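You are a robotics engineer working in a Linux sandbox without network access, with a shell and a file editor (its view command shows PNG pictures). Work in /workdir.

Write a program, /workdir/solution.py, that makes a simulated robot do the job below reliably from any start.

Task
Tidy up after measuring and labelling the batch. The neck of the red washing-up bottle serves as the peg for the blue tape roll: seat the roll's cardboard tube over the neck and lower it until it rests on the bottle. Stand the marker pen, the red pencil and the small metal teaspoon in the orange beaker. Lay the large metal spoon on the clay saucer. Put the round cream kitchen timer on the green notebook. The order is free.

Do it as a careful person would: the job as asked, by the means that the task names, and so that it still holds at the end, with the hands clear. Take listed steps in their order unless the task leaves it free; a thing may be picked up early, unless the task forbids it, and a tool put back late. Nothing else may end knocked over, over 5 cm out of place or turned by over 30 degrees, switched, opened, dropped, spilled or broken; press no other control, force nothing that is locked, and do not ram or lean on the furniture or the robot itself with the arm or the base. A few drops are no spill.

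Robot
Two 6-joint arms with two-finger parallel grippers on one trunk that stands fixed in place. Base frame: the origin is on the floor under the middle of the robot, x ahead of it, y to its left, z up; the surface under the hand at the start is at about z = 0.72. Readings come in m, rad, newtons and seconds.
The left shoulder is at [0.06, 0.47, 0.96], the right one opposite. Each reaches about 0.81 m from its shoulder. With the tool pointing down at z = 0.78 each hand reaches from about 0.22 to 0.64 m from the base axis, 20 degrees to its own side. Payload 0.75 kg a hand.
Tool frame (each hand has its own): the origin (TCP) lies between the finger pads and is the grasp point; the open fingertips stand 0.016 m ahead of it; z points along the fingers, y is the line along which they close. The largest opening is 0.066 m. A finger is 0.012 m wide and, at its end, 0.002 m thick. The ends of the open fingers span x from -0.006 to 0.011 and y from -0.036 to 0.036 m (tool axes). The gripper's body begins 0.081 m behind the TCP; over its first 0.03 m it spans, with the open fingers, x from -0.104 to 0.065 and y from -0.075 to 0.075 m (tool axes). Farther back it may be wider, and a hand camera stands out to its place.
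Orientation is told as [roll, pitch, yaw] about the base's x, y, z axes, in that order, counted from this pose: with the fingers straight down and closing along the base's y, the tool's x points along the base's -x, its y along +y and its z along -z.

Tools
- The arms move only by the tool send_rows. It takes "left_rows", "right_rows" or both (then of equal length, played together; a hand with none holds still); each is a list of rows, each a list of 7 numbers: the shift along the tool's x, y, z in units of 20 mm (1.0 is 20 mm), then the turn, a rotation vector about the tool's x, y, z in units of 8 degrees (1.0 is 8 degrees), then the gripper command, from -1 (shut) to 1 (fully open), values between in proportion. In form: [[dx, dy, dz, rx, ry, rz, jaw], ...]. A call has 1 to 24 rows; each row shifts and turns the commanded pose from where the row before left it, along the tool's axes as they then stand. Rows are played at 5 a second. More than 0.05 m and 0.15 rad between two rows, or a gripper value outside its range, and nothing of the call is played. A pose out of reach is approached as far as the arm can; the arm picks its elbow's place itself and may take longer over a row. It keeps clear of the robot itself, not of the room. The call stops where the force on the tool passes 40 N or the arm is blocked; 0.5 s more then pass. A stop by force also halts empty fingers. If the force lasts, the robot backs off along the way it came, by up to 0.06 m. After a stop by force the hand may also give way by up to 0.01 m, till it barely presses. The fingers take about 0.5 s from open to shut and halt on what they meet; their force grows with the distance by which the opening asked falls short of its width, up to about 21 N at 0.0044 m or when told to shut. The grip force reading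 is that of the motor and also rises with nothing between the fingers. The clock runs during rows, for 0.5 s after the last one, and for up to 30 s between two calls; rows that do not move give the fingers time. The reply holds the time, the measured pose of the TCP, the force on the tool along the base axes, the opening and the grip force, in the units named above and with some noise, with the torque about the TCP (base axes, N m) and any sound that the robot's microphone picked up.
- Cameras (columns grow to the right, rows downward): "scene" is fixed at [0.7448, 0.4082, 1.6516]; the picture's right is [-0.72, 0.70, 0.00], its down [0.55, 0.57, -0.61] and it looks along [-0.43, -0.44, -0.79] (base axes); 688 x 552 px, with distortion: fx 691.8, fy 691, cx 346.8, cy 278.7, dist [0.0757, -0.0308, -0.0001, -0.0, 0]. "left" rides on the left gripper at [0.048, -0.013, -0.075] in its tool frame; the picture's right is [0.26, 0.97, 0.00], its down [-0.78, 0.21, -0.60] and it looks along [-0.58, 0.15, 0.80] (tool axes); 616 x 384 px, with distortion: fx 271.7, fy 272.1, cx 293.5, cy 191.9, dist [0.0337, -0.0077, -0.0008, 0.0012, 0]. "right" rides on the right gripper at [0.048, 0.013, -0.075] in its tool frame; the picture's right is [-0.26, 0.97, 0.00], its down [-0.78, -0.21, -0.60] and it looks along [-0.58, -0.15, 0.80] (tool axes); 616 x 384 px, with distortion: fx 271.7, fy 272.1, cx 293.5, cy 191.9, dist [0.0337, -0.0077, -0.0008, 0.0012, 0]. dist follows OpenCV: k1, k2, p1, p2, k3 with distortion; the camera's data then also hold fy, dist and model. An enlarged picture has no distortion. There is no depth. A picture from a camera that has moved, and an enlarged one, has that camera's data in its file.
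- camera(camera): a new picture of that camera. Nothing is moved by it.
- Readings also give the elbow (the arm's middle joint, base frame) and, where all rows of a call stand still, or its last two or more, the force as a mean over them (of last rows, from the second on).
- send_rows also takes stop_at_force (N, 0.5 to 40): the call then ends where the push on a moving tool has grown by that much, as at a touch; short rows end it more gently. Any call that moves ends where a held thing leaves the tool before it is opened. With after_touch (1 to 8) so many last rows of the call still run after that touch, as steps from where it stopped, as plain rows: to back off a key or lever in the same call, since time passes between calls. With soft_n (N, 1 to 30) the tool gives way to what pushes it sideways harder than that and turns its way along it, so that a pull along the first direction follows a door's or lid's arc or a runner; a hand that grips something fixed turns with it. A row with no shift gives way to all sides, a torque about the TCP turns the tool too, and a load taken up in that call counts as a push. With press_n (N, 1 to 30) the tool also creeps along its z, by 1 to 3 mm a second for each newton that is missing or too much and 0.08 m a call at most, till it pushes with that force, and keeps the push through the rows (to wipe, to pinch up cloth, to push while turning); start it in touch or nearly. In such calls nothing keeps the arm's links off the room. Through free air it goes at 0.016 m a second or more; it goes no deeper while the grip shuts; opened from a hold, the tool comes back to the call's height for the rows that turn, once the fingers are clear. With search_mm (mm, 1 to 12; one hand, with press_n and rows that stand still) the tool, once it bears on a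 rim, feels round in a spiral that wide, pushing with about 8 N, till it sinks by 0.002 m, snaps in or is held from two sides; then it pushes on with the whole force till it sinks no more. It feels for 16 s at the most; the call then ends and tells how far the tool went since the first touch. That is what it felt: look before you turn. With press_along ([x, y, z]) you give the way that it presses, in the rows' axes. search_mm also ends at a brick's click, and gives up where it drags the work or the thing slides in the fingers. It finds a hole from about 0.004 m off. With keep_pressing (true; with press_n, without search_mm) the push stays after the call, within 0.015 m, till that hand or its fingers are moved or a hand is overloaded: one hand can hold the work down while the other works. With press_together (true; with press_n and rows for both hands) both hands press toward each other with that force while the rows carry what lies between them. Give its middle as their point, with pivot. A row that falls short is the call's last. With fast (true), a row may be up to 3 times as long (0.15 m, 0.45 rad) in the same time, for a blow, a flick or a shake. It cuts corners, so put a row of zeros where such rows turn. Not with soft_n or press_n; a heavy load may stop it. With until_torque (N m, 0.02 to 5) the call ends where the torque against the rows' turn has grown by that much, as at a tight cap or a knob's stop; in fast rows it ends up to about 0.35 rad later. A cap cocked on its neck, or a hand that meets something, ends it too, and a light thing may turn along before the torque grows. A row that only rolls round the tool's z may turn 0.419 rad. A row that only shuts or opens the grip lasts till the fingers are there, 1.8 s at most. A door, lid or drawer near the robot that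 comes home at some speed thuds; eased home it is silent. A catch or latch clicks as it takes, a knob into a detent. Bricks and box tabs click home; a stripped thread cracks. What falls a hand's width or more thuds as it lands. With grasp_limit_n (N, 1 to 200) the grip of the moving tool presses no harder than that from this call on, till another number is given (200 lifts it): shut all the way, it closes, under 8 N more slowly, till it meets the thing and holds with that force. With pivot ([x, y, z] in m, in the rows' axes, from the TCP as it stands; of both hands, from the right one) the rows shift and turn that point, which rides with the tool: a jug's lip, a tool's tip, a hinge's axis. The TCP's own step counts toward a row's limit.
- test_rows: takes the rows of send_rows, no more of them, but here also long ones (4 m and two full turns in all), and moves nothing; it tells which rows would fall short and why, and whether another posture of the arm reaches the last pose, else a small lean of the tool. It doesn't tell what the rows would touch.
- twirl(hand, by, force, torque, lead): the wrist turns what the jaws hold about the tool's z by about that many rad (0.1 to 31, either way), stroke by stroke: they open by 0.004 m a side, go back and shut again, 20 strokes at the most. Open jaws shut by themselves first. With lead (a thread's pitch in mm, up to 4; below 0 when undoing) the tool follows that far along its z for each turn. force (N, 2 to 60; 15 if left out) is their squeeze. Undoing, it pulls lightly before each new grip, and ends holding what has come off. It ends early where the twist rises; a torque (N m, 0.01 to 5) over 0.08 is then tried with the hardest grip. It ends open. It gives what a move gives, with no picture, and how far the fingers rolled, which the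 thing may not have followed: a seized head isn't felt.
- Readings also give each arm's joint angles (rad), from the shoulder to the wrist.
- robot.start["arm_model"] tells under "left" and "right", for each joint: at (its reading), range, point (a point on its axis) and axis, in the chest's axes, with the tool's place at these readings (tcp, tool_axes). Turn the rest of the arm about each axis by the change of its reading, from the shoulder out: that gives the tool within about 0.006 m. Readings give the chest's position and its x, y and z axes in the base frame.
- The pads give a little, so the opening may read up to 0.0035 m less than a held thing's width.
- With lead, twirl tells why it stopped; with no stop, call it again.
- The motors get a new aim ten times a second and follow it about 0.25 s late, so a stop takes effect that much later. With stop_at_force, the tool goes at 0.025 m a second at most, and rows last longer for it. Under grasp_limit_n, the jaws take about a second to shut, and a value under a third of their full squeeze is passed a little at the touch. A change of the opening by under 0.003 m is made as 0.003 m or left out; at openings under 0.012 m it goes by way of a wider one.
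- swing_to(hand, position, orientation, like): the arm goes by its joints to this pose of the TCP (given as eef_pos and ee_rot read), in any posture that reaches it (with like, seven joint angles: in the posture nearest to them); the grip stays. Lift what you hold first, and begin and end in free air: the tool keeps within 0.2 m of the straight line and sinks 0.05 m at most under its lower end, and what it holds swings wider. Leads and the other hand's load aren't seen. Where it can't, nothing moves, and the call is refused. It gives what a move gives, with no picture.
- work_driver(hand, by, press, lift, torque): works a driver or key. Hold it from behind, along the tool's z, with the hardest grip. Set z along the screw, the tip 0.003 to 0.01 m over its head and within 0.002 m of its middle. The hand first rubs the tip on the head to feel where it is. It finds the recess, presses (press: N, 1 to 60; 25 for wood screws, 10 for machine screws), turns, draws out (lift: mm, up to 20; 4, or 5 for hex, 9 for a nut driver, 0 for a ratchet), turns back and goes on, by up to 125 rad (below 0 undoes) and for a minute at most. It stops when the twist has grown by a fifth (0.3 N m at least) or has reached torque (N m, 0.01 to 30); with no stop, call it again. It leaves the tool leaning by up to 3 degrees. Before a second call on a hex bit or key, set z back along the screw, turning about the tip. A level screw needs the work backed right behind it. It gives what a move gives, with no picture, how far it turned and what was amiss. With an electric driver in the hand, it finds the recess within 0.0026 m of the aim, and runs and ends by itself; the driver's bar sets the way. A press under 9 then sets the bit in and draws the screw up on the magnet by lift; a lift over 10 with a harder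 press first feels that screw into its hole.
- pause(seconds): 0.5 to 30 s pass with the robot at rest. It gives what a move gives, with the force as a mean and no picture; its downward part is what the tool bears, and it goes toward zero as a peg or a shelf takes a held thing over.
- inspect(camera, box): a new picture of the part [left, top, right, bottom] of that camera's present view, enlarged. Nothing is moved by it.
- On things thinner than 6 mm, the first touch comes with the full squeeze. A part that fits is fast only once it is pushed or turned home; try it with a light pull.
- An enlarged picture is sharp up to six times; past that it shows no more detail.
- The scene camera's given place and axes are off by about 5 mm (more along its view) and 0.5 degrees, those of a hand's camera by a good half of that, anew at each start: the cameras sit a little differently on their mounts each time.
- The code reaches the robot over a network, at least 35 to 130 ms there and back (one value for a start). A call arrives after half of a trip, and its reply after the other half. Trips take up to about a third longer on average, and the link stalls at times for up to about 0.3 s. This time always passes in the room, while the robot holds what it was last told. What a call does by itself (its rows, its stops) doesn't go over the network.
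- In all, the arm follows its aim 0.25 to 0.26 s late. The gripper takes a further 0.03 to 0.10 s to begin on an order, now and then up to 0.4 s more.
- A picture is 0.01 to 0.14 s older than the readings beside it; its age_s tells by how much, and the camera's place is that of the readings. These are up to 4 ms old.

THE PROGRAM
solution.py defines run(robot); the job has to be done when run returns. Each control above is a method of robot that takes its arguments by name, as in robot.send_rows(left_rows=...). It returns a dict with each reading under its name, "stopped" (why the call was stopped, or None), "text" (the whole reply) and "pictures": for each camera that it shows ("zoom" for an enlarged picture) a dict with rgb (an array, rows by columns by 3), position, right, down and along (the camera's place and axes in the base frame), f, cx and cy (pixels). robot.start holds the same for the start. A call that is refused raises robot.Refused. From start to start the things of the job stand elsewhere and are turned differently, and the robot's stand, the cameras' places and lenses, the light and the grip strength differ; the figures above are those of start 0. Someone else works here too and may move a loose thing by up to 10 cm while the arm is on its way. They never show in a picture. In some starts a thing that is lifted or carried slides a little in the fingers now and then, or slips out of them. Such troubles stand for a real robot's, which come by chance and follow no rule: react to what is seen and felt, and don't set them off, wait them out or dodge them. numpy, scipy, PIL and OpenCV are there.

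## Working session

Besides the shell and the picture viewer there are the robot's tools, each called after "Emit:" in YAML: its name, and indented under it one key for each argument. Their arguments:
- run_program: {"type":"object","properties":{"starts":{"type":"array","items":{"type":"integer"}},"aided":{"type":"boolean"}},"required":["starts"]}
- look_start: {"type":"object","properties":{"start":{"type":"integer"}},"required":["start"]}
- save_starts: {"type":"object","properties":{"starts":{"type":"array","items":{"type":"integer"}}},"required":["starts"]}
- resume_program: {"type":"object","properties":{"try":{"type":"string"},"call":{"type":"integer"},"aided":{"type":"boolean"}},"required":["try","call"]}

Start 0 reads:
t: 0.0
left_eef_pos: [0.2787, 0.0812, 1.0635]
left_ee_rot: [0.009, 0.005, -0.002]
left_contact_force: [-0.1, 0.8, -0.9]
left_torque: [0.04, -0.01, 0.01]
left_gripper_width: 0.0661
left_gripper_force: 0.1
left_joint angles: [1.058, 0.318, 0.0, 1.129, 0.002, 1.705, 1.054]
left_elbow: [0.134, 0.3391, 1.226]
right_eef_pos: [0.2849, -0.2111, 1.1178]
right_ee_rot: [-0.005, 0.005, 0.002]
right_contact_force: [0.5, -0.2, -1.5]
right_torque: [-0.01, 0.0, 0.0]
right_gripper_width: 0.0661
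right_gripper_force: 0.1
right_joint angles: [0.855, -0.033, 0.0, 1.415, 0.0, 1.766, 0.853]
right_elbow: [0.093, -0.4329, 1.2619]
chest position: [0.0, 0.0, 0.9598]
chest axes: [[1.0, 0.0, 0.0], [0.0, 1.0, 0.0], [0.0, 0.0, 1.0]]
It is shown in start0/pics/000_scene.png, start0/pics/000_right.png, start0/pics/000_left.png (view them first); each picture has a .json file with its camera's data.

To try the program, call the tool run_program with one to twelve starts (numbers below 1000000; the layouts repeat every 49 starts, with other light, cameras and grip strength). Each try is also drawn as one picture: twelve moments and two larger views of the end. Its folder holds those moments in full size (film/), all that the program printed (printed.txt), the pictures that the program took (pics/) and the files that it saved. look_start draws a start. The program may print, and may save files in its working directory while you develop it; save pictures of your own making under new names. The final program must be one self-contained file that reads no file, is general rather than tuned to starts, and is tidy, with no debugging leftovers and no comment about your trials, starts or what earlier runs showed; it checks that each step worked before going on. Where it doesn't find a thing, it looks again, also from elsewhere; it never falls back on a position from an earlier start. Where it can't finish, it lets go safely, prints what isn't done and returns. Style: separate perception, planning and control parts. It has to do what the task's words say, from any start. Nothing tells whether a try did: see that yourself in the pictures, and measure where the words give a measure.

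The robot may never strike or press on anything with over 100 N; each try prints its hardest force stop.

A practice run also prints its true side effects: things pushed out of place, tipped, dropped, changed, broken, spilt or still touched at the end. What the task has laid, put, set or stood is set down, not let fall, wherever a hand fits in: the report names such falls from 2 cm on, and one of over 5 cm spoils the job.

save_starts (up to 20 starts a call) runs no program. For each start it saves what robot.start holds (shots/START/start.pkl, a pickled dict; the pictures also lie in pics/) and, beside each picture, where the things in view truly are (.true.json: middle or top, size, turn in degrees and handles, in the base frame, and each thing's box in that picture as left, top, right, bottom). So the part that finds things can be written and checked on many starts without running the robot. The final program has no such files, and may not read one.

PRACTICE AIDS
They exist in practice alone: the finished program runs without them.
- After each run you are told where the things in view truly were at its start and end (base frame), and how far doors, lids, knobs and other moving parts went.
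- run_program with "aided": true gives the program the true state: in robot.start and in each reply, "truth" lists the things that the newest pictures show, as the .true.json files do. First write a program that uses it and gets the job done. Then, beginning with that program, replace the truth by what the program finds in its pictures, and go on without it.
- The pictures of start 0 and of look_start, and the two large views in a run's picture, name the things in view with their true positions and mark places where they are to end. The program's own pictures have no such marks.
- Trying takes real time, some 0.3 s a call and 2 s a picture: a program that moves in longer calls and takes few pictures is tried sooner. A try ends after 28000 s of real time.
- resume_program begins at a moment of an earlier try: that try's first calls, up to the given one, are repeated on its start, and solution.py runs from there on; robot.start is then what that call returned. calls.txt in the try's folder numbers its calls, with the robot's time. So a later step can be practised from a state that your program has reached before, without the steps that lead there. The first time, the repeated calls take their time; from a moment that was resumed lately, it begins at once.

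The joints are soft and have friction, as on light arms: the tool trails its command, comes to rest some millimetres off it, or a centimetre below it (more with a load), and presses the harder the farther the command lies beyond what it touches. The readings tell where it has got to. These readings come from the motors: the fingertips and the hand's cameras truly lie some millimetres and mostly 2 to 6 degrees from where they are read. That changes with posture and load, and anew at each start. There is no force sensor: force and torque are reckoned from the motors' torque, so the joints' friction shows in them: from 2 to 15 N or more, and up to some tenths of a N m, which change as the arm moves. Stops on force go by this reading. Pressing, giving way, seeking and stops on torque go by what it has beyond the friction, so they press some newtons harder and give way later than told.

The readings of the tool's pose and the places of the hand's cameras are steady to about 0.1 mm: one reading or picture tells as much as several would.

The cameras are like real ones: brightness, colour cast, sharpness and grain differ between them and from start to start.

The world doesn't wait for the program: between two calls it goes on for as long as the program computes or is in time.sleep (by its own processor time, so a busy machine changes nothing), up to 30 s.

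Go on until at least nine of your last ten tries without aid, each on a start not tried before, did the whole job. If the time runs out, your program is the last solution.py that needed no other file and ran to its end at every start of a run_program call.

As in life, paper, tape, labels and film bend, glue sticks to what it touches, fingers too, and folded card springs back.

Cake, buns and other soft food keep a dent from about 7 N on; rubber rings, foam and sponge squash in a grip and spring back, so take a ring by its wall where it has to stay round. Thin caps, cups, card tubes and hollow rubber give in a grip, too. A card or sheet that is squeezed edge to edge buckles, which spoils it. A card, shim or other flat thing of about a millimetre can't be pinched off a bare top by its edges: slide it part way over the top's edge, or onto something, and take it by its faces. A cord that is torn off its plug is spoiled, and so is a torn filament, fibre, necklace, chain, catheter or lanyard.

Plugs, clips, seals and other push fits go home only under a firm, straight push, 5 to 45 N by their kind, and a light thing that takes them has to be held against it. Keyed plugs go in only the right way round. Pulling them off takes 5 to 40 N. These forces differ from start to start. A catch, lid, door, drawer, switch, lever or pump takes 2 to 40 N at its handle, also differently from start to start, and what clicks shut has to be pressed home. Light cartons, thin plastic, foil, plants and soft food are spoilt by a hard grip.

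```bash
cd /workdir; ls -laR . | head -50; cat start0/pics/*.json; nproc; free -g; python3 -c "import cv2, numpy, scipy; print(cv2.__version__, numpy.__version__, scipy.__version__)"; pip list 2>/dev/null
```

```text
.:
total 16
drwxr-xr-x  4 agent agent 4096 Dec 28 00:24 .
drwxr-xr-x 22 root  root  4096 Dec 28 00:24 ..
drwxr-xr-x  2 agent agent 4096 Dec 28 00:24 pics
drwxr-xr-x  3 agent agent 4096 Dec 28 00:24 start0

./pics:
total 8
drwxr-xr-x 2 agent agent 4096 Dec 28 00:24 .
drwxr-xr-x 4 agent agent 4096 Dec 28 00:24 ..

./start0:
total 12
drwxr-xr-x 3 agent agent 4096 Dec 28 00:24 .
drwxr-xr-x 4 agent agent 4096 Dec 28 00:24 ..
drwxr-xr-x 2 agent agent 4096 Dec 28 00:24 pics

./start0/pics:
total 1336
drwxr-xr-x 2 agent agent   4096 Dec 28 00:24 .
drwxr-xr-x 3 agent agent   4096 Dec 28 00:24 ..
-rw-r--r-- 1 agent agent    276 Jan  1  1970 000_left.json
-rw-r--r-- 1 agent agent 354210 Jan  1  1970 000_left.png
-rw-r--r-- 1 agent agent    276 Jan  1  1970 000_right.json
-rw-r--r-- 1 agent agent 368298 Jan  1  1970 000_right.png
-rw-r--r-- 1 agent agent    273 Jan  1  1970 000_scene.json
-rw-r--r-- 1 agent agent 620995 Jan  1  1970 000_scene.png
{"position": [0.231, 0.0679, 1.1387], "right": [-0.2534, 0.9674, 0.0093], "down": [0.7799, 0.1987, 0.5936], "along": [0.5724, 0.1576, -0.8047], "f": 271.7, "cx": 293.5, "cy": 191.9, "fy": 272.1, "dist": [0.0337, -0.0077, -0.0008, 0.0012, 0], "model": "radial", "age_s": 0.055}{"position": [0.2371, -0.1982, 1.193], "right": [0.255, 0.9669, -0.007], "down": [0.779, -0.2011, 0.5938], "along": [0.5727, -0.1568, -0.8046], "f": 271.7, "cx": 293.5, "cy": 191.9, "fy": 272.1, "dist": [0.0337, -0.0077, -0.0008, 0.0012, 0], "model": "radial", "age_s": 0.028}{"position": [0.7448, 0.4082, 1.6516], "right": [-0.7188, 0.6953, 0.0], "down": [0.5482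, 0.5668, -0.615], "along": [-0.4276, -0.442, -0.7885], "f": 691.8, "cx": 346.8, "cy": 278.7, "fy": 691.0, "dist": [0.0757, -0.0308, -0.0001, -0.0, 0], "model": "radial", "age_s": 0.108}2
               total        used        free      shared  buff/cache   available
Mem:               3           0           3           0           0           3
Swap:              0           0           0
4.12.0 2.3.5 1.16.1
```

View /workdir/start0/pics/000_scene.png

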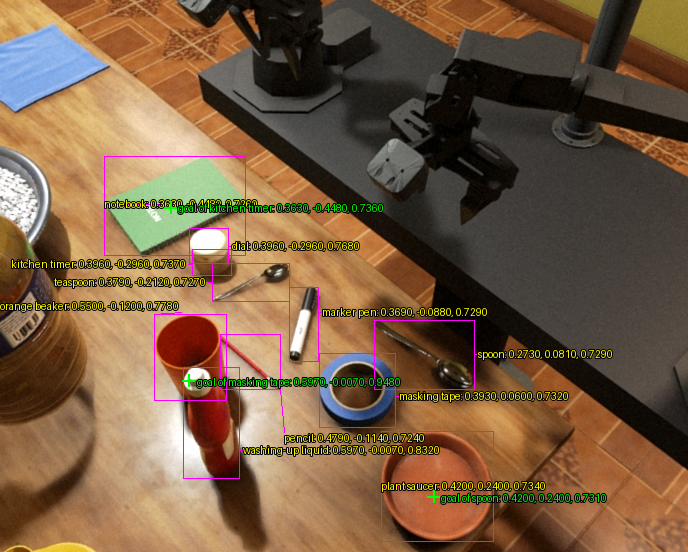

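View /workdir/start0/pics/000_right.png

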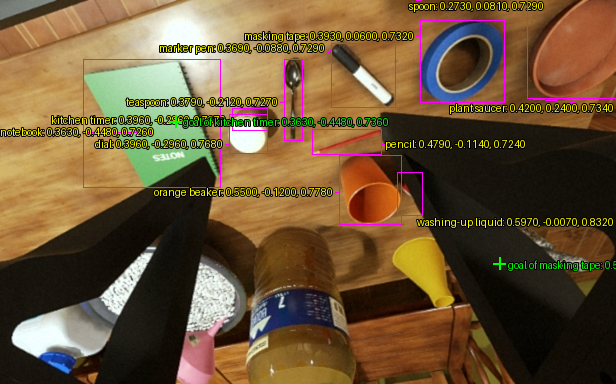

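View /workdir/start0/pics/000_left.png

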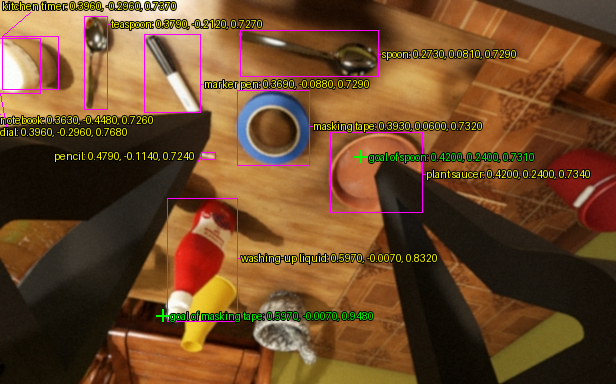

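Emit:
save_starts:
  starts: [0,1,2,3,4,5,6,7,8,9,10,11,12,13,14,15,16,17,18,19]

```text
shots/0: start.pkl, pics/000_scene.true.json, pics/000_right.true.json, pics/000_left.true.json
shots/1: start.pkl, pics/000_scene.true.json, pics/000_right.true.json, pics/000_left.true.json
shots/2: start.pkl, pics/000_scene.true.json, pics/000_right.true.json, pics/000_left.true.json
shots/3: start.pkl, pics/000_scene.true.json, pics/000_right.true.json, pics/000_left.true.json
shots/4: start.pkl, pics/000_scene.true.json, pics/000_right.true.json, pics/000_left.true.json
shots/5: start.pkl, pics/000_scene.true.json, pics/000_right.true.json, pics/000_left.true.json
shots/6: start.pkl, pics/000_scene.true.json, pics/000_right.true.json, pics/000_left.true.json
shots/7: start.pkl, pics/000_scene.true.json, pics/000_right.true.json, pics/000_left.true.json
shots/8: start.pkl, pics/000_scene.true.json, pics/000_right.true.json, pics/000_left.true.json
shots/9: start.pkl, pics/000_scene.true.json, pics/000_right.true.json, pics/000_left.true.json
shots/10: start.pkl, pics/000_scene.true.json, pics/000_right.true.json, pics/000_left.true.json
shots/11: start.pkl, pics/000_scene.true.json, pics/000_right.true.json, pics/000_left.true.json
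shots/12: start.pkl, pics/000_scene.true.json, pics/000_right.true.json, pics/000_left.true.json
shots/13: start.pkl, pics/000_scene.true.json, pics/000_right.true.json, pics/000_left.true.json
shots/14: start.pkl, pics/000_scene.true.json, pics/000_right.true.json, pics/000_left.true.json
shots/15: start.pkl, pics/000_scene.true.json, pics/000_right.true.json, pics/000_left.true.json
shots/16: start.pkl, pics/000_scene.true.json, pics/000_right.true.json, pics/000_left.true.json
shots/17: start.pkl, pics/000_scene.true.json, pics/000_right.true.json, pics/000_left.true.json
shots/18: start.pkl, pics/000_scene.true.json, pics/000_right.true.json, pics/000_left.true.json
shots/19: start.pkl, pics/000_scene.true.json, pics/000_right.true.json, pics/000_left.true.json
```

```bash
cd /workdir; ls -la shots/0 shots/0/pics; cat shots/0/pics/000_scene.true.json; python3 -c "
import pickle
d=pickle.load(open('shots/0/start.pkl','rb'))
for k,v in d.items():
    if k=='pictures':
        for c,p in v.items(): print(c,{a:(b if a!='rgb' else b.shape) for a,b in p.items()})
    else: print(k,repr(v))
"
```

```text
shots/0:
total 2516
drwxr-xr-x  3 agent agent    4096 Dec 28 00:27 .
drwxr-xr-x 22 agent agent    4096 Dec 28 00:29 ..
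drwxr-xr-x  2 agent agent    4096 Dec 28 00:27 pics
-rw-r--r--  1 agent agent 2563579 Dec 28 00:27 start.pkl

shots/0/pics:
total 1348
drwxr-xr-x 2 agent agent   4096 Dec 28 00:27 .
drwxr-xr-x 3 agent agent   4096 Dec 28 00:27 ..
-rw-r--r-- 1 agent agent    276 Jan  1  1970 000_left.json
-rw-r--r-- 1 agent agent 349875 Jan  1  1970 000_left.png
-rw-r--r-- 1 agent agent   1962 Jan  1  1970 000_left.true.json
-rw-r--r-- 1 agent agent    276 Jan  1  1970 000_right.json
-rw-r--r-- 1 agent agent 363154 Jan  1  1970 000_right.png
-rw-r--r-- 1 agent agent   2000 Jan  1  1970 000_right.true.json
-rw-r--r-- 1 agent agent    273 Jan  1  1970 000_scene.json
-rw-r--r-- 1 agent agent 629315 Jan  1  1970 000_scene.png
-rw-r--r-- 1 agent agent   2007 Jan  1  1970 000_scene.true.json
{"time_s": 0.0, "things": [{"name": "kitchen timer", "centre": [0.396, -0.296, 0.737], "size": [0.062, 0.062, 0.034], "yaw": 14.0, "tilt": 0, "foot_top_z": [0.72, 0.754], "box": [192, 249, 231, 275]}, {"name": "notebook", "centre": [0.363, -0.448, 0.726], "size": [0.155, 0.21, 0.013], "yaw": -98.0, "tilt": 0, "foot_top_z": [0.72, 0.733], "box": [104, 156, 245, 255]}, {"name": "spoon", "centre": [0.273, 0.081, 0.729], "size": [0.189, 0.039, 0.018], "yaw": 95.0, "tilt": 0, "foot_top_z": [0.72, 0.738], "handles": [[0.275, 0.055, 0.728]], "box": [374, 320, 474, 389]}, {"name": "plant saucer", "centre": [0.42, 0.24, 0.734], "size": [0.15, 0.15, 0.028], "yaw": -90.0, "tilt": 0, "foot_top_z": [0.72, 0.748], "box": [381, 431, 493, 541]}, {"name": "marker pen", "centre": [0.369, -0.088, 0.729], "size": [0.135, 0.02, 0.018], "yaw": -144.0, "tilt": 0, "foot_top_z": [0.72, 0.738], "box": [289, 287, 318, 361]}, {"name": "orange beaker", "centre": [0.55, -0.12, 0.778], "size": [0.09, 0.088, 0.115], "yaw": -90.0, "tilt":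 0, "foot_top_z": [0.72, 0.835], "box": [154, 314, 226, 400]}, {"name": "pencil", "centre": [0.479, -0.114, 0.724], "size": [0.172, 0.008, 0.008], "yaw": -87.0, "tilt": 0, "foot_top_z": [0.72, 0.728], "box": [220, 334, 280, 389]}, {"name": "teaspoon", "centre": [0.379, -0.212, 0.727], "size": [0.14, 0.029, 0.014], "yaw": 165.0, "tilt": 0, "foot_top_z": [0.72, 0.734], "handles": [[0.398, -0.217, 0.727]], "box": [212, 263, 289, 301]}, {"name": "masking tape", "centre": [0.393, 0.06, 0.732], "size": [0.112, 0.112, 0.025], "yaw": -103.0, "tilt": 0, "foot_top_z": [0.72, 0.745], "box": [319, 353, 395, 427]}, {"name": "washing-up liquid", "centre": [0.597, -0.007, 0.832], "size": [0.078, 0.05, 0.225], "yaw": -125.0, "tilt": 0, "foot_top_z": [0.72, 0.945], "box": [183, 367, 239, 478]}, {"name": "dial", "centre": [0.396, -0.296, 0.768], "moves": "turns", "axis": [0.0, 0.0, -1.0], "pivot": [0.396, -0.296, 0.759], "now": 0.0, "shut_open": [0.0, 355.0], "box": [189, 228, 228, 263]}]}stopped None
text 't: 0.0\nleft_eef_pos: [0.2787, 0.0812, 1.0635]\nleft_ee_rot: [0.009, 0.005, -0.002]\nleft_contact_force: [-0.1, 0.8, -0.9]\nleft_torque: [0.04, -0.01, 0.01]\nleft_gripper_width: 0.0661\nleft_gripper_force: 0.1\nleft_joint angles: [1.058, 0.318, 0.0, 1.129, 0.002, 1.705, 1.054]\nleft_elbow: [0.134, 0.3391, 1.226]\nright_eef_pos: [0.2849, -0.2111, 1.1178]\nright_ee_rot: [-0.005, 0.005, 0.002]\nright_contact_force: [0.5, -0.2, -1.5]\nright_torque: [-0.01, 0.0, 0.0]\nright_gripper_width: 0.0661\nright_gripper_force: 0.1\nright_joint angles: [0.855, -0.033, 0.0, 1.415, 0.0, 1.766, 0.853]\nright_elbow: [0.093, -0.4329, 1.2619]\nchest position: [0.0, 0.0, 0.9598]\nchest axes: [[1.0, 0.0, 0.0], [0.0, 1.0, 0.0], [0.0, 0.0, 1.0]]'
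t 0.0
left_eef_pos [0.2787, 0.0812, 1.0635]
left_ee_rot [0.009, 0.005, -0.002]
left_contact_force [-0.1, 0.8, -0.9]
left_torque [0.04, -0.01, 0.01]
left_gripper_width 0.0661
left_gripper_force 0.1
left_joint angles [1.058, 0.318, 0.0, 1.129, 0.002, 1.705, 1.054]
left_elbow [0.134, 0.3391, 1.226]
right_eef_pos [0.2849, -0.2111, 1.1178]
right_ee_rot [-0.005, 0.005, 0.002]
right_contact_force [0.5, -0.2, -1.5]
right_torque [-0.01, 0.0, 0.0]
right_gripper_width 0.0661
right_gripper_force 0.1
right_joint angles [0.855, -0.033, 0.0, 1.415, 0.0, 1.766, 0.853]
right_elbow [0.093, -0.4329, 1.2619]
chest position [0.0, 0.0, 0.9598]
chest axes [[1.0, 0.0, 0.0], [0.0, 1.0, 0.0], [0.0, 0.0, 1.0]]
scene {'position': array([0.7448, 0.4082, 1.6516]), 'right': array([-0.7188,  0.6953,  0.    ]), 'down': array([ 0.5482,  0.5668, -0.615 ]), 'along': array([-0.4276, -0.442 , -0.7885]), 'f': 691.8, 'cx': 346.8, 'cy': 278.7, 'fy': 691.0, 'dist': array([ 0.0757, -0.0308, -0.0001, -0.    ,  0.    ]), 'model': 'radial', 'age_s': 0.108, 'rgb': (552, 688, 3)}
right {'position': array([ 0.2371, -0.1982,  1.193 ]), 'right': array([ 0.255 ,  0.9669, -0.007 ]), 'down': array([ 0.779 , -0.2011,  0.5938]), 'along': array([ 0.5727, -0.1568, -0.8046]), 'f': 271.7, 'cx': 293.5, 'cy': 191.9, 'fy': 272.1, 'dist': array([ 0.0337, -0.0077, -0.0008,  0.0012,  0.    ]), 'model': 'radial', 'age_s': 0.028, 'rgb': (384, 616, 3)}
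left {'position': array([0.231 , 0.0679, 1.1387]), 'right': array([-0.2534,  0.9674,  0.0093]), 'down': array([0.7799, 0.1987, 0.5936]), 'along': array([ 0.5724,  0.1576, -0.8047]), 'f': 271.7, 'cx': 293.5, 'cy': 191.9, 'fy': 272.1, 'dist': array([ 0.0337, -0.0077, -0.0008,  0.0012,  0.    ]), 'model': 'radial', 'age_s': 0.055, 'rgb': (384, 616, 3)}
arm_model {'left': {'at': [1.05749, 0.318, 0.0, 1.1294, 0.0014, 1.70484, 1.05488], 'range': [[-3.05433, 3.05433], [-1.81514, 1.22173], [0.0, 0.0], [0.03491, 3.10669], [-3.05433, 3.05433], [-1.8326, 2.19911], [-3.05433, 3.05433]], 'point': [[0.06, 0.47, -0.048], [0.06, 0.47, 0.0], [0.06, 0.47, 0.0], [0.1338, 0.339, 0.2663], [0.2313, 0.1661, 0.2909], [0.28, 0.0796, 0.3032], [0.2794, 0.0806, 0.1985]], 'axis': [[0.0, 0.0, -1.0], [0.8711, 0.491, 0.0], [0.0, 0.0, 0.0], [0.8711, 0.491, 0.0], [-0.4873, 0.8645, -0.1229], [0.8712, 0.4909, -0.0013], [0.0064, -0.0087, 0.9999]], 'slides': [False, False, False, False, False, False, False], 'tcp': [0.2788, 0.0814, 0.1035], 'tool_axes': [[-1.0, 0.002, 0.0057], [0.002, 1.0, 0.0087], [-0.0057, 0.0087, -0.9999]]}, 'right': {'at': [0.85539, -0.03316, 0.0, 1.41633, 0.00087, 1.7661, 0.85294], 'range': [[-3.05433, 3.05433], [-1.81514, 1.22173], [0.0, 0.0], [0.03491, 3.10669], [-3.05433, 3.05433], [-1.8326, 2.19911], [-3.05433, 3.05433]], 'point': [[0.06, -0.47, -0.0481], [0.06, -0.47, 0.0], [0.06, -0.47, 0.0], [0.0925, -0.4326, 0.3018], [0.2214, -0.2843, 0.3391], [0.2858, -0.2101, 0.3578], [0.2853, -0.2107, 0.253]], 'axis': [[0.0, 0.0, 1.0], [-0.7548, 0.6559, 0.0], [0.0, 0.0, 0.0], [-0.7548, 0.6559, 0.0], [0.6444, 0.7416, 0.1865], [-0.7549, 0.6558, 0.0008], [-0.0056, -0.0052, -1.0]], 'slides': [False, False, False, False, False, False, False], 'tcp': [0.2848, -0.2111, 0.158], 'tool_axes': [[-1.0, -0.0018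, 0.0048], [-0.0018, 1.0, -0.0052], [-0.0048, -0.0052, -1.0]]}}
```

```bash
cd /workdir; mkdir -p dev; cat > dev/mont.py <<'E'
import sys,cv2,numpy as np
def mont(files,out,cols,scale=1.0,labels=None):
    ims=[cv2.imread(f) if isinstance(f,str) else f for f in files]
    ims=[cv2.resize(i,None,fx=scale,fy=scale,interpolation=cv2.INTER_AREA if scale<1 else cv2.INTER_CUBIC) for i in ims]
    h=max(i.shape[0] for i in ims);w=max(i.shape[1] for i in ims)
    rows=(len(ims)+cols-1)//cols
    M=np.zeros((rows*h,cols*w,3),np.uint8)
    for k,i in enumerate(ims):
        r,c=divmod(k,cols);M[r*h:r*h+i.shape[0],c*w:c*w+i.shape[1]]=i
        if labels: cv2.putText(M,str(labels[k]),(c*w+5,r*h+20),0,0.6,(0,255,255),2)
    cv2.imwrite(out,M)
if __name__=='__main__':
    mont(sys.argv[4:],sys.argv[1],int(sys.argv[2]),float(sys.argv[3]),[f.split('/')[-1][:-4] for f in sys.argv[4:]])
E
cd dev; python3 -c "
from mont import *
for a in (0,6,12):
    mont([f'../shots/{i}/pics/000_scene.png' for i in range(a+1,a+7)],f'm{a}.png',3,1,list(range(a+1,a+7)))
"
cd ..; python3 -c "
import json
names={}
for i in range(20):
    for c in ['scene','left','right']:
        for t in json.load(open(f'shots/{i}/pics/000_{c}.true.json'))['things']:
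            names.setdefault(t['name'],{})[i]=t
for n,v in names.items():
    print(n)
    for i,t in v.items(): print('  ',i,t['centre'],t.get('size'),t.get('yaw'),t.get('tilt'),t.get('foot_top_z'))
"
```

```text
kitchen timer
   0 [0.396, -0.296, 0.737] [0.062, 0.062, 0.034] 14.0 0 [0.72, 0.754]
   1 [0.533, -0.183, 0.737] [0.062, 0.062, 0.034] 143.0 0 [0.72, 0.754]
   2 [0.453, -0.201, 0.737] [0.062, 0.062, 0.034] -83.0 0 [0.72, 0.754]
   3 [0.512, -0.241, 0.737] [0.062, 0.062, 0.034] -168.0 0 [0.72, 0.754]
   4 [0.545, -0.234, 0.737] [0.062, 0.062, 0.034] 29.0 0 [0.72, 0.754]
   5 [0.511, -0.165, 0.737] [0.062, 0.062, 0.034] 36.0 0 [0.72, 0.754]
   6 [0.488, -0.305, 0.737] [0.062, 0.062, 0.034] -160.0 0 [0.72, 0.754]
   7 [0.536, -0.259, 0.737] [0.062, 0.062, 0.034] -126.0 0 [0.72, 0.754]
   8 [0.472, -0.186, 0.737] [0.062, 0.062, 0.034] -175.0 0 [0.72, 0.754]
   9 [0.518, -0.261, 0.737] [0.062, 0.062, 0.034] 57.0 0 [0.72, 0.754]
   10 [0.505, -0.226, 0.737] [0.062, 0.062, 0.034] -164.0 0 [0.72, 0.754]
   11 [0.542, -0.121, 0.737] [0.062, 0.062, 0.034] 146.0 0 [0.72, 0.754]
   12 [0.488, -0.21, 0.737] [0.062, 0.062, 0.034] -16.0 0 [0.72, 0.754]
   13 [0.544, -0.348, 0.737] [0.062, 0.062, 0.034] 122.0 0 [0.72, 0.754]
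   14 [0.563, -0.207, 0.737] [0.062, 0.062, 0.034] -158.0 0 [0.72, 0.754]
   15 [0.528, -0.287, 0.737] [0.062, 0.062, 0.034] 101.0 0 [0.72, 0.754]
   16 [0.543, -0.255, 0.737] [0.062, 0.062, 0.034] 96.0 0 [0.72, 0.754]
   17 [0.443, -0.092, 0.737] [0.062, 0.062, 0.034] 115.0 0 [0.72, 0.754]
   18 [0.539, -0.268, 0.737] [0.062, 0.062, 0.034] -100.0 0 [0.72, 0.754]
   19 [0.452, -0.285, 0.737] [0.062, 0.062, 0.034] -88.0 0 [0.72, 0.754]
notebook
   0 [0.363, -0.448, 0.726] [0.155, 0.21, 0.013] -98.0 0 [0.72, 0.733]
   1 [0.307, -0.311, 0.726] [0.155, 0.21, 0.013] -62.0 0 [0.72, 0.733]
   2 [0.283, -0.271, 0.726] [0.155, 0.21, 0.013] -84.0 0 [0.72, 0.733]
   3 [0.342, -0.315, 0.726] [0.155, 0.21, 0.013] 95.0 0 [0.72, 0.733]
   4 [0.363, -0.487, 0.726] [0.155, 0.21, 0.013] -143.0 0 [0.72, 0.733]
   5 [0.358, -0.365, 0.726] [0.155, 0.21, 0.013] -13.0 0 [0.72, 0.733]
   6 [0.33, -0.403, 0.726] [0.155, 0.21, 0.013] 169.0 0 [0.72, 0.733]
   7 [0.306, -0.359, 0.726] [0.155, 0.21, 0.013] 88.0 0 [0.72, 0.733]
   8 [0.345, -0.325, 0.726] [0.155, 0.21, 0.013] -88.0 0 [0.72, 0.733]
   9 [0.329, -0.341, 0.726] [0.155, 0.21, 0.013] 84.0 0 [0.72, 0.733]
   10 [0.395, -0.409, 0.726] [0.155, 0.21, 0.013] -91.0 0 [0.72, 0.733]
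   11 [0.384, -0.361, 0.726] [0.155, 0.21, 0.013] 103.0 0 [0.72, 0.733]
   12 [0.295, -0.28, 0.726] [0.155, 0.21, 0.013] -135.0 0 [0.72, 0.733]
   13 [0.303, -0.459, 0.726] [0.155, 0.21, 0.013] -46.0 0 [0.72, 0.733]
   14 [0.331, -0.39, 0.726] [0.155, 0.21, 0.013] 90.0 0 [0.72, 0.733]
   15 [0.309, -0.521, 0.726] [0.155, 0.21, 0.013] -148.0 0 [0.72, 0.733]
   16 [0.392, -0.422, 0.726] [0.155, 0.21, 0.013] 177.0 0 [0.72, 0.733]
   17 [0.353, -0.319, 0.726] [0.155, 0.21, 0.013] -38.0 0 [0.72, 0.733]
   18 [0.371, -0.407, 0.726] [0.155, 0.21, 0.013] 81.0 0 [0.72, 0.733]
   19 [0.349, -0.46, 0.726] [0.155, 0.21, 0.013] 71.0 0 [0.72, 0.733]
spoon
   0 [0.273, 0.081, 0.729] [0.189, 0.039, 0.018] 95.0 0 [0.72, 0.738]
   1 [0.237, 0.1, 0.729] [0.189, 0.039, 0.018] -78.0 0 [0.72, 0.738]
   2 [0.212, 0.207, 0.729] [0.189, 0.039, 0.018] 71.0 0 [0.72, 0.738]
   3 [0.248, 0.056, 0.729] [0.189, 0.039, 0.018] 88.0 0 [0.72, 0.738]
   4 [0.238, 0.041, 0.729] [0.189, 0.039, 0.018] -68.0 0 [0.72, 0.738]
   5 [0.256, 0.264, 0.729] [0.189, 0.039, 0.018] 101.0 0 [0.72, 0.738]
   6 [0.236, 0.116, 0.729] [0.189, 0.039, 0.018] 87.0 0 [0.72, 0.738]
   7 [0.241, 0.138, 0.729] [0.189, 0.039, 0.018] -68.0 0 [0.72, 0.738]
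   8 [0.26, 0.18, 0.729] [0.189, 0.039, 0.018] -90.0 0 [0.72, 0.738]
   9 [0.261, 0.268, 0.729] [0.189, 0.039, 0.018] -92.0 0 [0.72, 0.738]
   10 [0.243, 0.15, 0.729] [0.189, 0.039, 0.018] 105.0 0 [0.72, 0.738]
   11 [0.239, 0.16, 0.729] [0.189, 0.039, 0.018] 80.0 0 [0.72, 0.738]
   12 [0.239, 0.223, 0.729] [0.189, 0.039, 0.018] 97.0 0 [0.72, 0.738]
   13 [0.236, 0.01, 0.729] [0.189, 0.039, 0.018] 77.0 0 [0.72, 0.738]
   14 [0.286, 0.108, 0.729] [0.189, 0.039, 0.018] -87.0 0 [0.72, 0.738]
   15 [0.239, -0.075, 0.729] [0.189, 0.039, 0.018] 92.0 0 [0.72, 0.738]
   16 [0.274, 0.183, 0.729] [0.189, 0.039, 0.018] -94.0 0 [0.72, 0.738]
   17 [0.261, 0.135, 0.729] [0.189, 0.039, 0.018] -91.0 0 [0.72, 0.738]
   18 [0.236, 0.001, 0.729] [0.189, 0.039, 0.018] -90.0 0 [0.72, 0.738]
   19 [0.238, 0.061, 0.729] [0.189, 0.039, 0.018] -101.0 0 [0.72, 0.738]
plant saucer
   0 [0.42, 0.24, 0.734] [0.15, 0.15, 0.028] -90.0 0 [0.72, 0.748]
   1 [0.42, 0.34, 0.734] [0.15, 0.15, 0.028] -90.0 0 [0.72, 0.748]
   2 [0.423, 0.303, 0.734] [0.15, 0.15, 0.028] -5.0 0 [0.72, 0.748]
   3 [0.42, 0.24, 0.734] [0.15, 0.15, 0.028] -90.0 0 [0.72, 0.748]
   4 [0.428, 0.263, 0.734] [0.15, 0.15, 0.028] 177.0 0 [0.72, 0.748]
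   5 [0.401, 0.363, 0.734] [0.15, 0.15, 0.028] 95.0 0 [0.72, 0.748]
   6 [0.374, 0.26, 0.734] [0.15, 0.15, 0.028] -174.0 0 [0.72, 0.748]
   7 [0.396, 0.258, 0.734] [0.15, 0.15, 0.028] -88.0 0 [0.72, 0.748]
   8 [0.376, 0.35, 0.734] [0.15, 0.15, 0.028] 89.0 0 [0.72, 0.748]
   9 [0.468, 0.358, 0.734] [0.15, 0.15, 0.028] -101.0 0 [0.72, 0.748]
   10 [0.432, 0.208, 0.734] [0.15, 0.15, 0.028] 88.0 0 [0.72, 0.748]
   11 [0.398, 0.338, 0.734] [0.15, 0.15, 0.028] -176.0 0 [0.72, 0.748]
   12 [0.466, 0.349, 0.734] [0.15, 0.15, 0.028] -89.0 0 [0.72, 0.748]
   13 [0.498, 0.244, 0.734] [0.15, 0.15, 0.028] -90.0 0 [0.72, 0.748]
   14 [0.514, 0.29, 0.734] [0.15, 0.15, 0.028] 135.0 0 [0.72, 0.748]
   15 [0.53, 0.192, 0.734] [0.15, 0.15, 0.028] -25.0 0 [0.72, 0.748]
   16 [0.516, 0.308, 0.734] [0.15, 0.15, 0.028] 9.0 0 [0.72, 0.748]
   17 [0.531, 0.34, 0.734] [0.15, 0.15, 0.028] -10.0 0 [0.72, 0.748]
   18 [0.476, 0.208, 0.734] [0.15, 0.15, 0.028] 89.0 0 [0.72, 0.748]
   19 [0.465, 0.257, 0.734] [0.15, 0.15, 0.028] -8.0 0 [0.72, 0.748]
marker pen
   0 [0.369, -0.088, 0.729] [0.135, 0.02, 0.018] -144.0 0 [0.72, 0.738]
   1 [0.418, 0.051, 0.729] [0.135, 0.02, 0.018] 11.0 0 [0.72, 0.738]
   2 [0.33, 0.01, 0.729] [0.135, 0.02, 0.018] 0.0 0 [0.72, 0.738]
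   3 [0.357, 0.002, 0.729] [0.135, 0.02, 0.018] 6.0 0 [0.72, 0.738]
   4 [0.446, -0.051, 0.729] [0.135, 0.02, 0.018] -112.0 0 [0.72, 0.738]
   5 [0.426, 0.024, 0.729] [0.135, 0.02, 0.018] -179.0 0 [0.72, 0.738]
   6 [0.382, -0.076, 0.729] [0.135, 0.02, 0.018] -180.0 0 [0.72, 0.738]
   7 [0.267, -0.052, 0.729] [0.135, 0.02, 0.018] -145.0 0 [0.72, 0.738]
   8 [0.367, 0.074, 0.729] [0.135, 0.02, 0.018] -10.0 0 [0.72, 0.738]
   9 [0.366, 0.063, 0.729] [0.135, 0.02, 0.018] 2.0 0 [0.72, 0.738]
   10 [0.359, -0.058, 0.729] [0.135, 0.02, 0.018] -5.0 0 [0.72, 0.738]
   11 [0.36, 0.044, 0.729] [0.135, 0.02, 0.018] -157.0 0 [0.72, 0.738]
   12 [0.246, 0.02, 0.729] [0.135, 0.02, 0.018] 103.0 0 [0.72, 0.738]
   13 [0.354, -0.029, 0.729] [0.135, 0.02, 0.018] -132.0 0 [0.72, 0.738]
   14 [0.385, -0.012, 0.729] [0.135, 0.02, 0.018] -2.0 0 [0.72, 0.738]
   15 [0.373, -0.131, 0.729] [0.135, 0.02, 0.018] 0.0 0 [0.72, 0.738]
   16 [0.424, 0.031, 0.729] [0.135, 0.02, 0.018] 177.0 0 [0.72, 0.738]
   17 [0.493, 0.068, 0.729] [0.135, 0.02, 0.018] 167.0 0 [0.72, 0.738]
   18 [0.392, -0.049, 0.729] [0.135, 0.02, 0.018] -175.0 0 [0.72, 0.738]
   19 [0.368, -0.028, 0.729] [0.135, 0.02, 0.018] 41.0 0 [0.72, 0.738]
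orange beaker
   0 [0.55, -0.12, 0.778] [0.09, 0.088, 0.115] -90.0 0 [0.72, 0.835]
   1 [0.579, 0.025, 0.778] [0.09, 0.088, 0.115] 36.0 0 [0.72, 0.835]
   2 [0.5, -0.07, 0.778] [0.09, 0.088, 0.115] -90.0 0 [0.72, 0.835]
   3 [0.618, -0.088, 0.778] [0.09, 0.088, 0.115] 99.0 0 [0.72, 0.835]
   4 [0.574, -0.027, 0.778] [0.09, 0.088, 0.115] 64.0 0 [0.72, 0.835]
   5 [0.578, -0.016, 0.778] [0.09, 0.088, 0.115] -177.0 0 [0.72, 0.835]
   6 [0.558, -0.001, 0.778] [0.09, 0.088, 0.115] 21.0 0 [0.72, 0.835]
   7 [0.491, -0.099, 0.778] [0.09, 0.088, 0.115] 66.0 0 [0.72, 0.835]
   8 [0.552, 0.028, 0.778] [0.09, 0.088, 0.115] -1.0 0 [0.72, 0.835]
   9 [0.644, 0.067, 0.778] [0.09, 0.088, 0.115] 40.0 0 [0.72, 0.835]
   10 [0.616, -0.092, 0.778] [0.09, 0.088, 0.115] -150.0 0 [0.72, 0.835]
   11 [0.509, 0.033, 0.778] [0.09, 0.088, 0.115] -6.0 0 [0.72, 0.835]
   12 [0.62, 0.065, 0.778] [0.09, 0.088, 0.115] -80.0 0 [0.72, 0.835]
   13 [0.574, -0.105, 0.778] [0.09, 0.088, 0.115] 163.0 0 [0.72, 0.835]
   14 [0.593, -0.001, 0.778] [0.09, 0.088, 0.115] -5.0 0 [0.72, 0.835]
   15 [0.575, -0.122, 0.778] [0.09, 0.088, 0.115] 68.0 0 [0.72, 0.835]
   16 [0.616, -0.053, 0.778] [0.09, 0.088, 0.115] -60.0 0 [0.72, 0.835]
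   17 [0.638, 0.054, 0.778] [0.09, 0.088, 0.115] -113.0 0 [0.72, 0.835]
   18 [0.657, -0.123, 0.778] [0.09, 0.088, 0.115] 115.0 0 [0.72, 0.835]
   19 [0.637, -0.099, 0.778] [0.09, 0.088, 0.115] 160.0 0 [0.72, 0.835]
pencil
   0 [0.479, -0.114, 0.724] [0.172, 0.008, 0.008] -87.0 0 [0.72, 0.728]
   1 [0.366, -0.04, 0.724] [0.172, 0.008, 0.008] 7.0 0 [0.72, 0.728]
   2 [0.318, -0.03, 0.724] [0.172, 0.008, 0.008] -178.0 0 [0.72, 0.728]
   3 [0.34, -0.092, 0.724] [0.172, 0.008, 0.008] -15.0 0 [0.72, 0.728]
   4 [0.309, -0.183, 0.724] [0.172, 0.008, 0.008] 170.0 0 [0.72, 0.728]
   5 [0.261, -0.035, 0.724] [0.172, 0.008, 0.008] -98.0 0 [0.72, 0.728]
   6 [0.315, -0.026, 0.724] [0.172, 0.008, 0.008] 180.0 0 [0.72, 0.728]
   7 [0.309, -0.158, 0.724] [0.172, 0.008, 0.008] -2.0 0 [0.72, 0.728]
   8 [0.372, -0.073, 0.724] [0.172, 0.008, 0.008] 93.0 0 [0.72, 0.728]
   9 [0.366, -0.077, 0.724] [0.172, 0.008, 0.008] 28.0 0 [0.72, 0.728]
   10 [0.338, -0.123, 0.724] [0.172, 0.008, 0.008] -164.0 0 [0.72, 0.728]
   11 [0.28, -0.026, 0.724] [0.172, 0.008, 0.008] 5.0 0 [0.72, 0.728]
   12 [0.37, 0.075, 0.724] [0.172, 0.008, 0.008] -153.0 0 [0.72, 0.728]
   13 [0.38, -0.12, 0.724] [0.172, 0.008, 0.008] 0.0 0 [0.72, 0.728]
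   14 [0.365, -0.078, 0.724] [0.172, 0.008, 0.008] 12.0 0 [0.72, 0.728]
   15 [0.369, -0.248, 0.724] [0.172, 0.008, 0.008] -168.0 0 [0.72, 0.728]
   16 [0.382, -0.076, 0.724] [0.172, 0.008, 0.008] 2.0 0 [0.72, 0.728]
   17 [0.297, -0.005, 0.724] [0.172, 0.008, 0.008] 16.0 0 [0.72, 0.728]
   18 [0.31, -0.132, 0.724] [0.172, 0.008, 0.008] -172.0 0 [0.72, 0.728]
   19 [0.354, -0.121, 0.724] [0.172, 0.008, 0.008] -169.0 0 [0.72, 0.728]
teaspoon
   0 [0.379, -0.212, 0.727] [0.14, 0.029, 0.014] 165.0 0 [0.72, 0.734]
   1 [0.322, -0.116, 0.727] [0.14, 0.029, 0.014] 15.0 0 [0.72, 0.734]
   2 [0.358, -0.097, 0.727] [0.14, 0.029, 0.014] -154.0 0 [0.72, 0.734]
   3 [0.38, -0.2, 0.727] [0.14, 0.029, 0.014] 0.0 0 [0.72, 0.734]
   4 [0.298, -0.262, 0.727] [0.14, 0.029, 0.014] -18.0 0 [0.72, 0.734]
   5 [0.339, -0.096, 0.727] [0.14, 0.029, 0.014] -94.0 0 [0.72, 0.734]
   6 [0.316, -0.221, 0.727] [0.14, 0.029, 0.014] 171.0 0 [0.72, 0.734]
   7 [0.388, -0.205, 0.727] [0.14, 0.029, 0.014] 170.0 0 [0.72, 0.734]
   8 [0.474, -0.092, 0.727] [0.14, 0.029, 0.014] 155.0 0 [0.72, 0.734]
   9 [0.262, -0.186, 0.727] [0.14, 0.029, 0.014] -145.0 0 [0.72, 0.734]
   10 [0.345, -0.239, 0.727] [0.14, 0.029, 0.014] -6.0 0 [0.72, 0.734]
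   11 [0.308, -0.104, 0.727] [0.14, 0.029, 0.014] 173.0 0 [0.72, 0.734]
   12 [0.473, -0.086, 0.727] [0.14, 0.029, 0.014] -25.0 0 [0.72, 0.734]
   13 [0.41, -0.193, 0.727] [0.14, 0.029, 0.014] -141.0 0 [0.72, 0.734]
   14 [0.433, -0.162, 0.727] [0.14, 0.029, 0.014] -29.0 0 [0.72, 0.734]
   15 [0.288, -0.309, 0.727] [0.14, 0.029, 0.014] 1.0 0 [0.72, 0.734]
   16 [0.471, -0.141, 0.727] [0.14, 0.029, 0.014] 18.0 0 [0.72, 0.734]
   17 [0.283, -0.099, 0.727] [0.14, 0.029, 0.014] 1.0 0 [0.72, 0.734]
   18 [0.45, -0.204, 0.727] [0.14, 0.029, 0.014] -90.0 0 [0.72, 0.734]
   19 [0.265, -0.191, 0.727] [0.14, 0.029, 0.014] 5.0 0 [0.72, 0.734]
masking tape
   0 [0.393, 0.06, 0.732] [0.112, 0.112, 0.025] -103.0 0 [0.72, 0.745]
   1 [0.383, 0.179, 0.732] [0.112, 0.112, 0.025] -11.0 0 [0.72, 0.745]
   2 [0.358, 0.12, 0.732] [0.112, 0.112, 0.025] -116.0 0 [0.72, 0.745]
   3 [0.37, 0.1, 0.732] [0.112, 0.112, 0.025] -90.0 0 [0.72, 0.745]
   4 [0.41, 0.115, 0.732] [0.112, 0.112, 0.025] 0.0 0 [0.72, 0.745]
   5 [0.389, 0.153, 0.732] [0.112, 0.112, 0.025] -159.0 0 [0.72, 0.745]
   6 [0.355, 0.074, 0.732] [0.112, 0.112, 0.025] 145.0 0 [0.72, 0.745]
   7 [0.389, 0.08, 0.732] [0.112, 0.112, 0.025] -18.0 0 [0.72, 0.745]
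   8 [0.4, 0.173, 0.732] [0.112, 0.112, 0.025] -179.0 0 [0.72, 0.745]
   9 [0.428, 0.187, 0.732] [0.112, 0.112, 0.025] 91.0 0 [0.72, 0.745]
   10 [0.384, 0.056, 0.732] [0.112, 0.112, 0.025] -85.0 0 [0.72, 0.745]
   11 [0.385, 0.169, 0.732] [0.112, 0.112, 0.025] -156.0 0 [0.72, 0.745]
   12 [0.391, 0.193, 0.732] [0.112, 0.112, 0.025] 177.0 0 [0.72, 0.745]
   13 [0.37, 0.1, 0.732] [0.112, 0.112, 0.025] -90.0 0 [0.72, 0.745]
   14 [0.383, 0.105, 0.732] [0.112, 0.112, 0.025] -177.0 0 [0.72, 0.745]
   15 [0.407, 0.021, 0.732] [0.112, 0.112, 0.025] 177.0 0 [0.72, 0.745]
   16 [0.431, 0.116, 0.732] [0.112, 0.112, 0.025] 89.0 0 [0.72, 0.745]
   17 [0.358, 0.186, 0.732] [0.112, 0.112, 0.025] 173.0 0 [0.72, 0.745]
   18 [0.419, 0.052, 0.732] [0.112, 0.112, 0.025] 87.0 0 [0.72, 0.745]
   19 [0.37, 0.1, 0.732] [0.112, 0.112, 0.025] -90.0 0 [0.72, 0.745]
washing-up liquid
   0 [0.597, -0.007, 0.832] [0.078, 0.05, 0.225] -125.0 0 [0.72, 0.945]
   1 [0.591, 0.235, 0.832] [0.078, 0.05, 0.225] -136.0 0 [0.72, 0.945]
   2 [0.573, 0.044, 0.832] [0.078, 0.05, 0.225] 133.0 0 [0.72, 0.945]
   3 [0.566, 0.087, 0.832] [0.078, 0.05, 0.225] -141.0 0 [0.72, 0.945]
   4 [0.632, 0.099, 0.832] [0.078, 0.05, 0.225] -28.0 0 [0.72, 0.945]
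   5 [0.666, 0.095, 0.832] [0.078, 0.05, 0.225] -50.0 0 [0.72, 0.945]
   6 [0.595, 0.147, 0.832] [0.078, 0.05, 0.225] -101.0 0 [0.72, 0.945]
   7 [0.634, 0.097, 0.832] [0.078, 0.05, 0.225] -15.0 0 [0.72, 0.945]
   8 [0.5, 0.183, 0.832] [0.078, 0.05, 0.225] 90.0 0 [0.72, 0.945]
   9 [0.631, 0.211, 0.832] [0.078, 0.05, 0.225] -74.0 0 [0.72, 0.945]
   10 [0.601, 0.129, 0.832] [0.078, 0.05, 0.225] 7.0 0 [0.72, 0.945]
   11 [0.568, 0.19, 0.832] [0.078, 0.05, 0.225] -119.0 0 [0.72, 0.945]
   12 [0.56, 0.197, 0.832] [0.078, 0.05, 0.225] 0.0 0 [0.72, 0.945]
   13 [0.565, 0.024, 0.832] [0.078, 0.05, 0.225] 108.0 0 [0.72, 0.945]
   14 [0.527, 0.099, 0.832] [0.078, 0.05, 0.225] 9.0 0 [0.72, 0.945]
   15 [0.621, 0.038, 0.832] [0.078, 0.05, 0.225] 24.0 0 [0.72, 0.945]
   16 [0.667, 0.152, 0.832] [0.078, 0.05, 0.225] 106.0 0 [0.72, 0.945]
   17 [0.527, 0.184, 0.832] [0.078, 0.05, 0.225] -27.0 0 [0.72, 0.945]
   18 [0.536, -0.03, 0.832] [0.078, 0.05, 0.225] 167.0 0 [0.72, 0.945]
   19 [0.517, -0.01, 0.832] [0.078, 0.05, 0.225] -45.0 0 [0.72, 0.945]
dial
   0 [0.396, -0.296, 0.768] None None None None
   1 [0.533, -0.183, 0.768] None None None None
   2 [0.453, -0.201, 0.768] None None None None
   3 [0.512, -0.241, 0.768] None None None None
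   4 [0.545, -0.234, 0.768] None None None None
   5 [0.511, -0.165, 0.768] None None None None
   6 [0.488, -0.305, 0.768] None None None None
   7 [0.536, -0.259, 0.768] None None None None
   8 [0.472, -0.186, 0.768] None None None None
   9 [0.518, -0.261, 0.768] None None None None
   10 [0.505, -0.226, 0.768] None None None None
   11 [0.542, -0.121, 0.768] None None None None
   12 [0.488, -0.21, 0.768] None None None None
   13 [0.544, -0.348, 0.768] None None None None
   14 [0.563, -0.207, 0.768] None None None None
   15 [0.528, -0.287, 0.768] None None None None
   17 [0.443, -0.092, 0.768] None None None None
   19 [0.452, -0.285, 0.768] None None None None
big vinegar bottle
   1 [0.731, -0.207, 0.913] [0.185, 0.18, 0.386] -46.0 0 [0.72, 1.106]
   3 [0.731, -0.307, 0.913] [0.185, 0.18, 0.386] -46.0 0 [0.72, 1.106]
   15 [0.731, -0.357, 0.913] [0.185, 0.18, 0.386] -46.0 0 [0.72, 1.106]
   19 [0.731, -0.307, 0.913] [0.185, 0.18, 0.386] -46.0 0 [0.72, 1.106]
white bottle cap
   2 [0.681, -0.257, 1.099] [0.052, 0.052, 0.02] -46.0 0 [1.089, 1.109]
   3 [0.731, -0.307, 1.099] [0.052, 0.052, 0.02] -46.0 0 [1.089, 1.109]
   6 [0.731, -0.307, 1.099] [0.052, 0.052, 0.02] -46.0 0 [1.089, 1.109]
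   13 [0.731, -0.307, 1.099] [0.052, 0.052, 0.02] -46.0 0 [1.089, 1.109]
   14 [0.781, -0.257, 1.099] [0.052, 0.052, 0.02] -46.0 0 [1.089, 1.109]
   15 [0.731, -0.357, 1.099] [0.052, 0.052, 0.02] -46.0 0 [1.089, 1.109]
   19 [0.731, -0.307, 1.099] [0.052, 0.052, 0.02] -46.0 0 [1.089, 1.109]
microfibre cloth
   16 [0.392, -0.952, 0.723] None None None None
```

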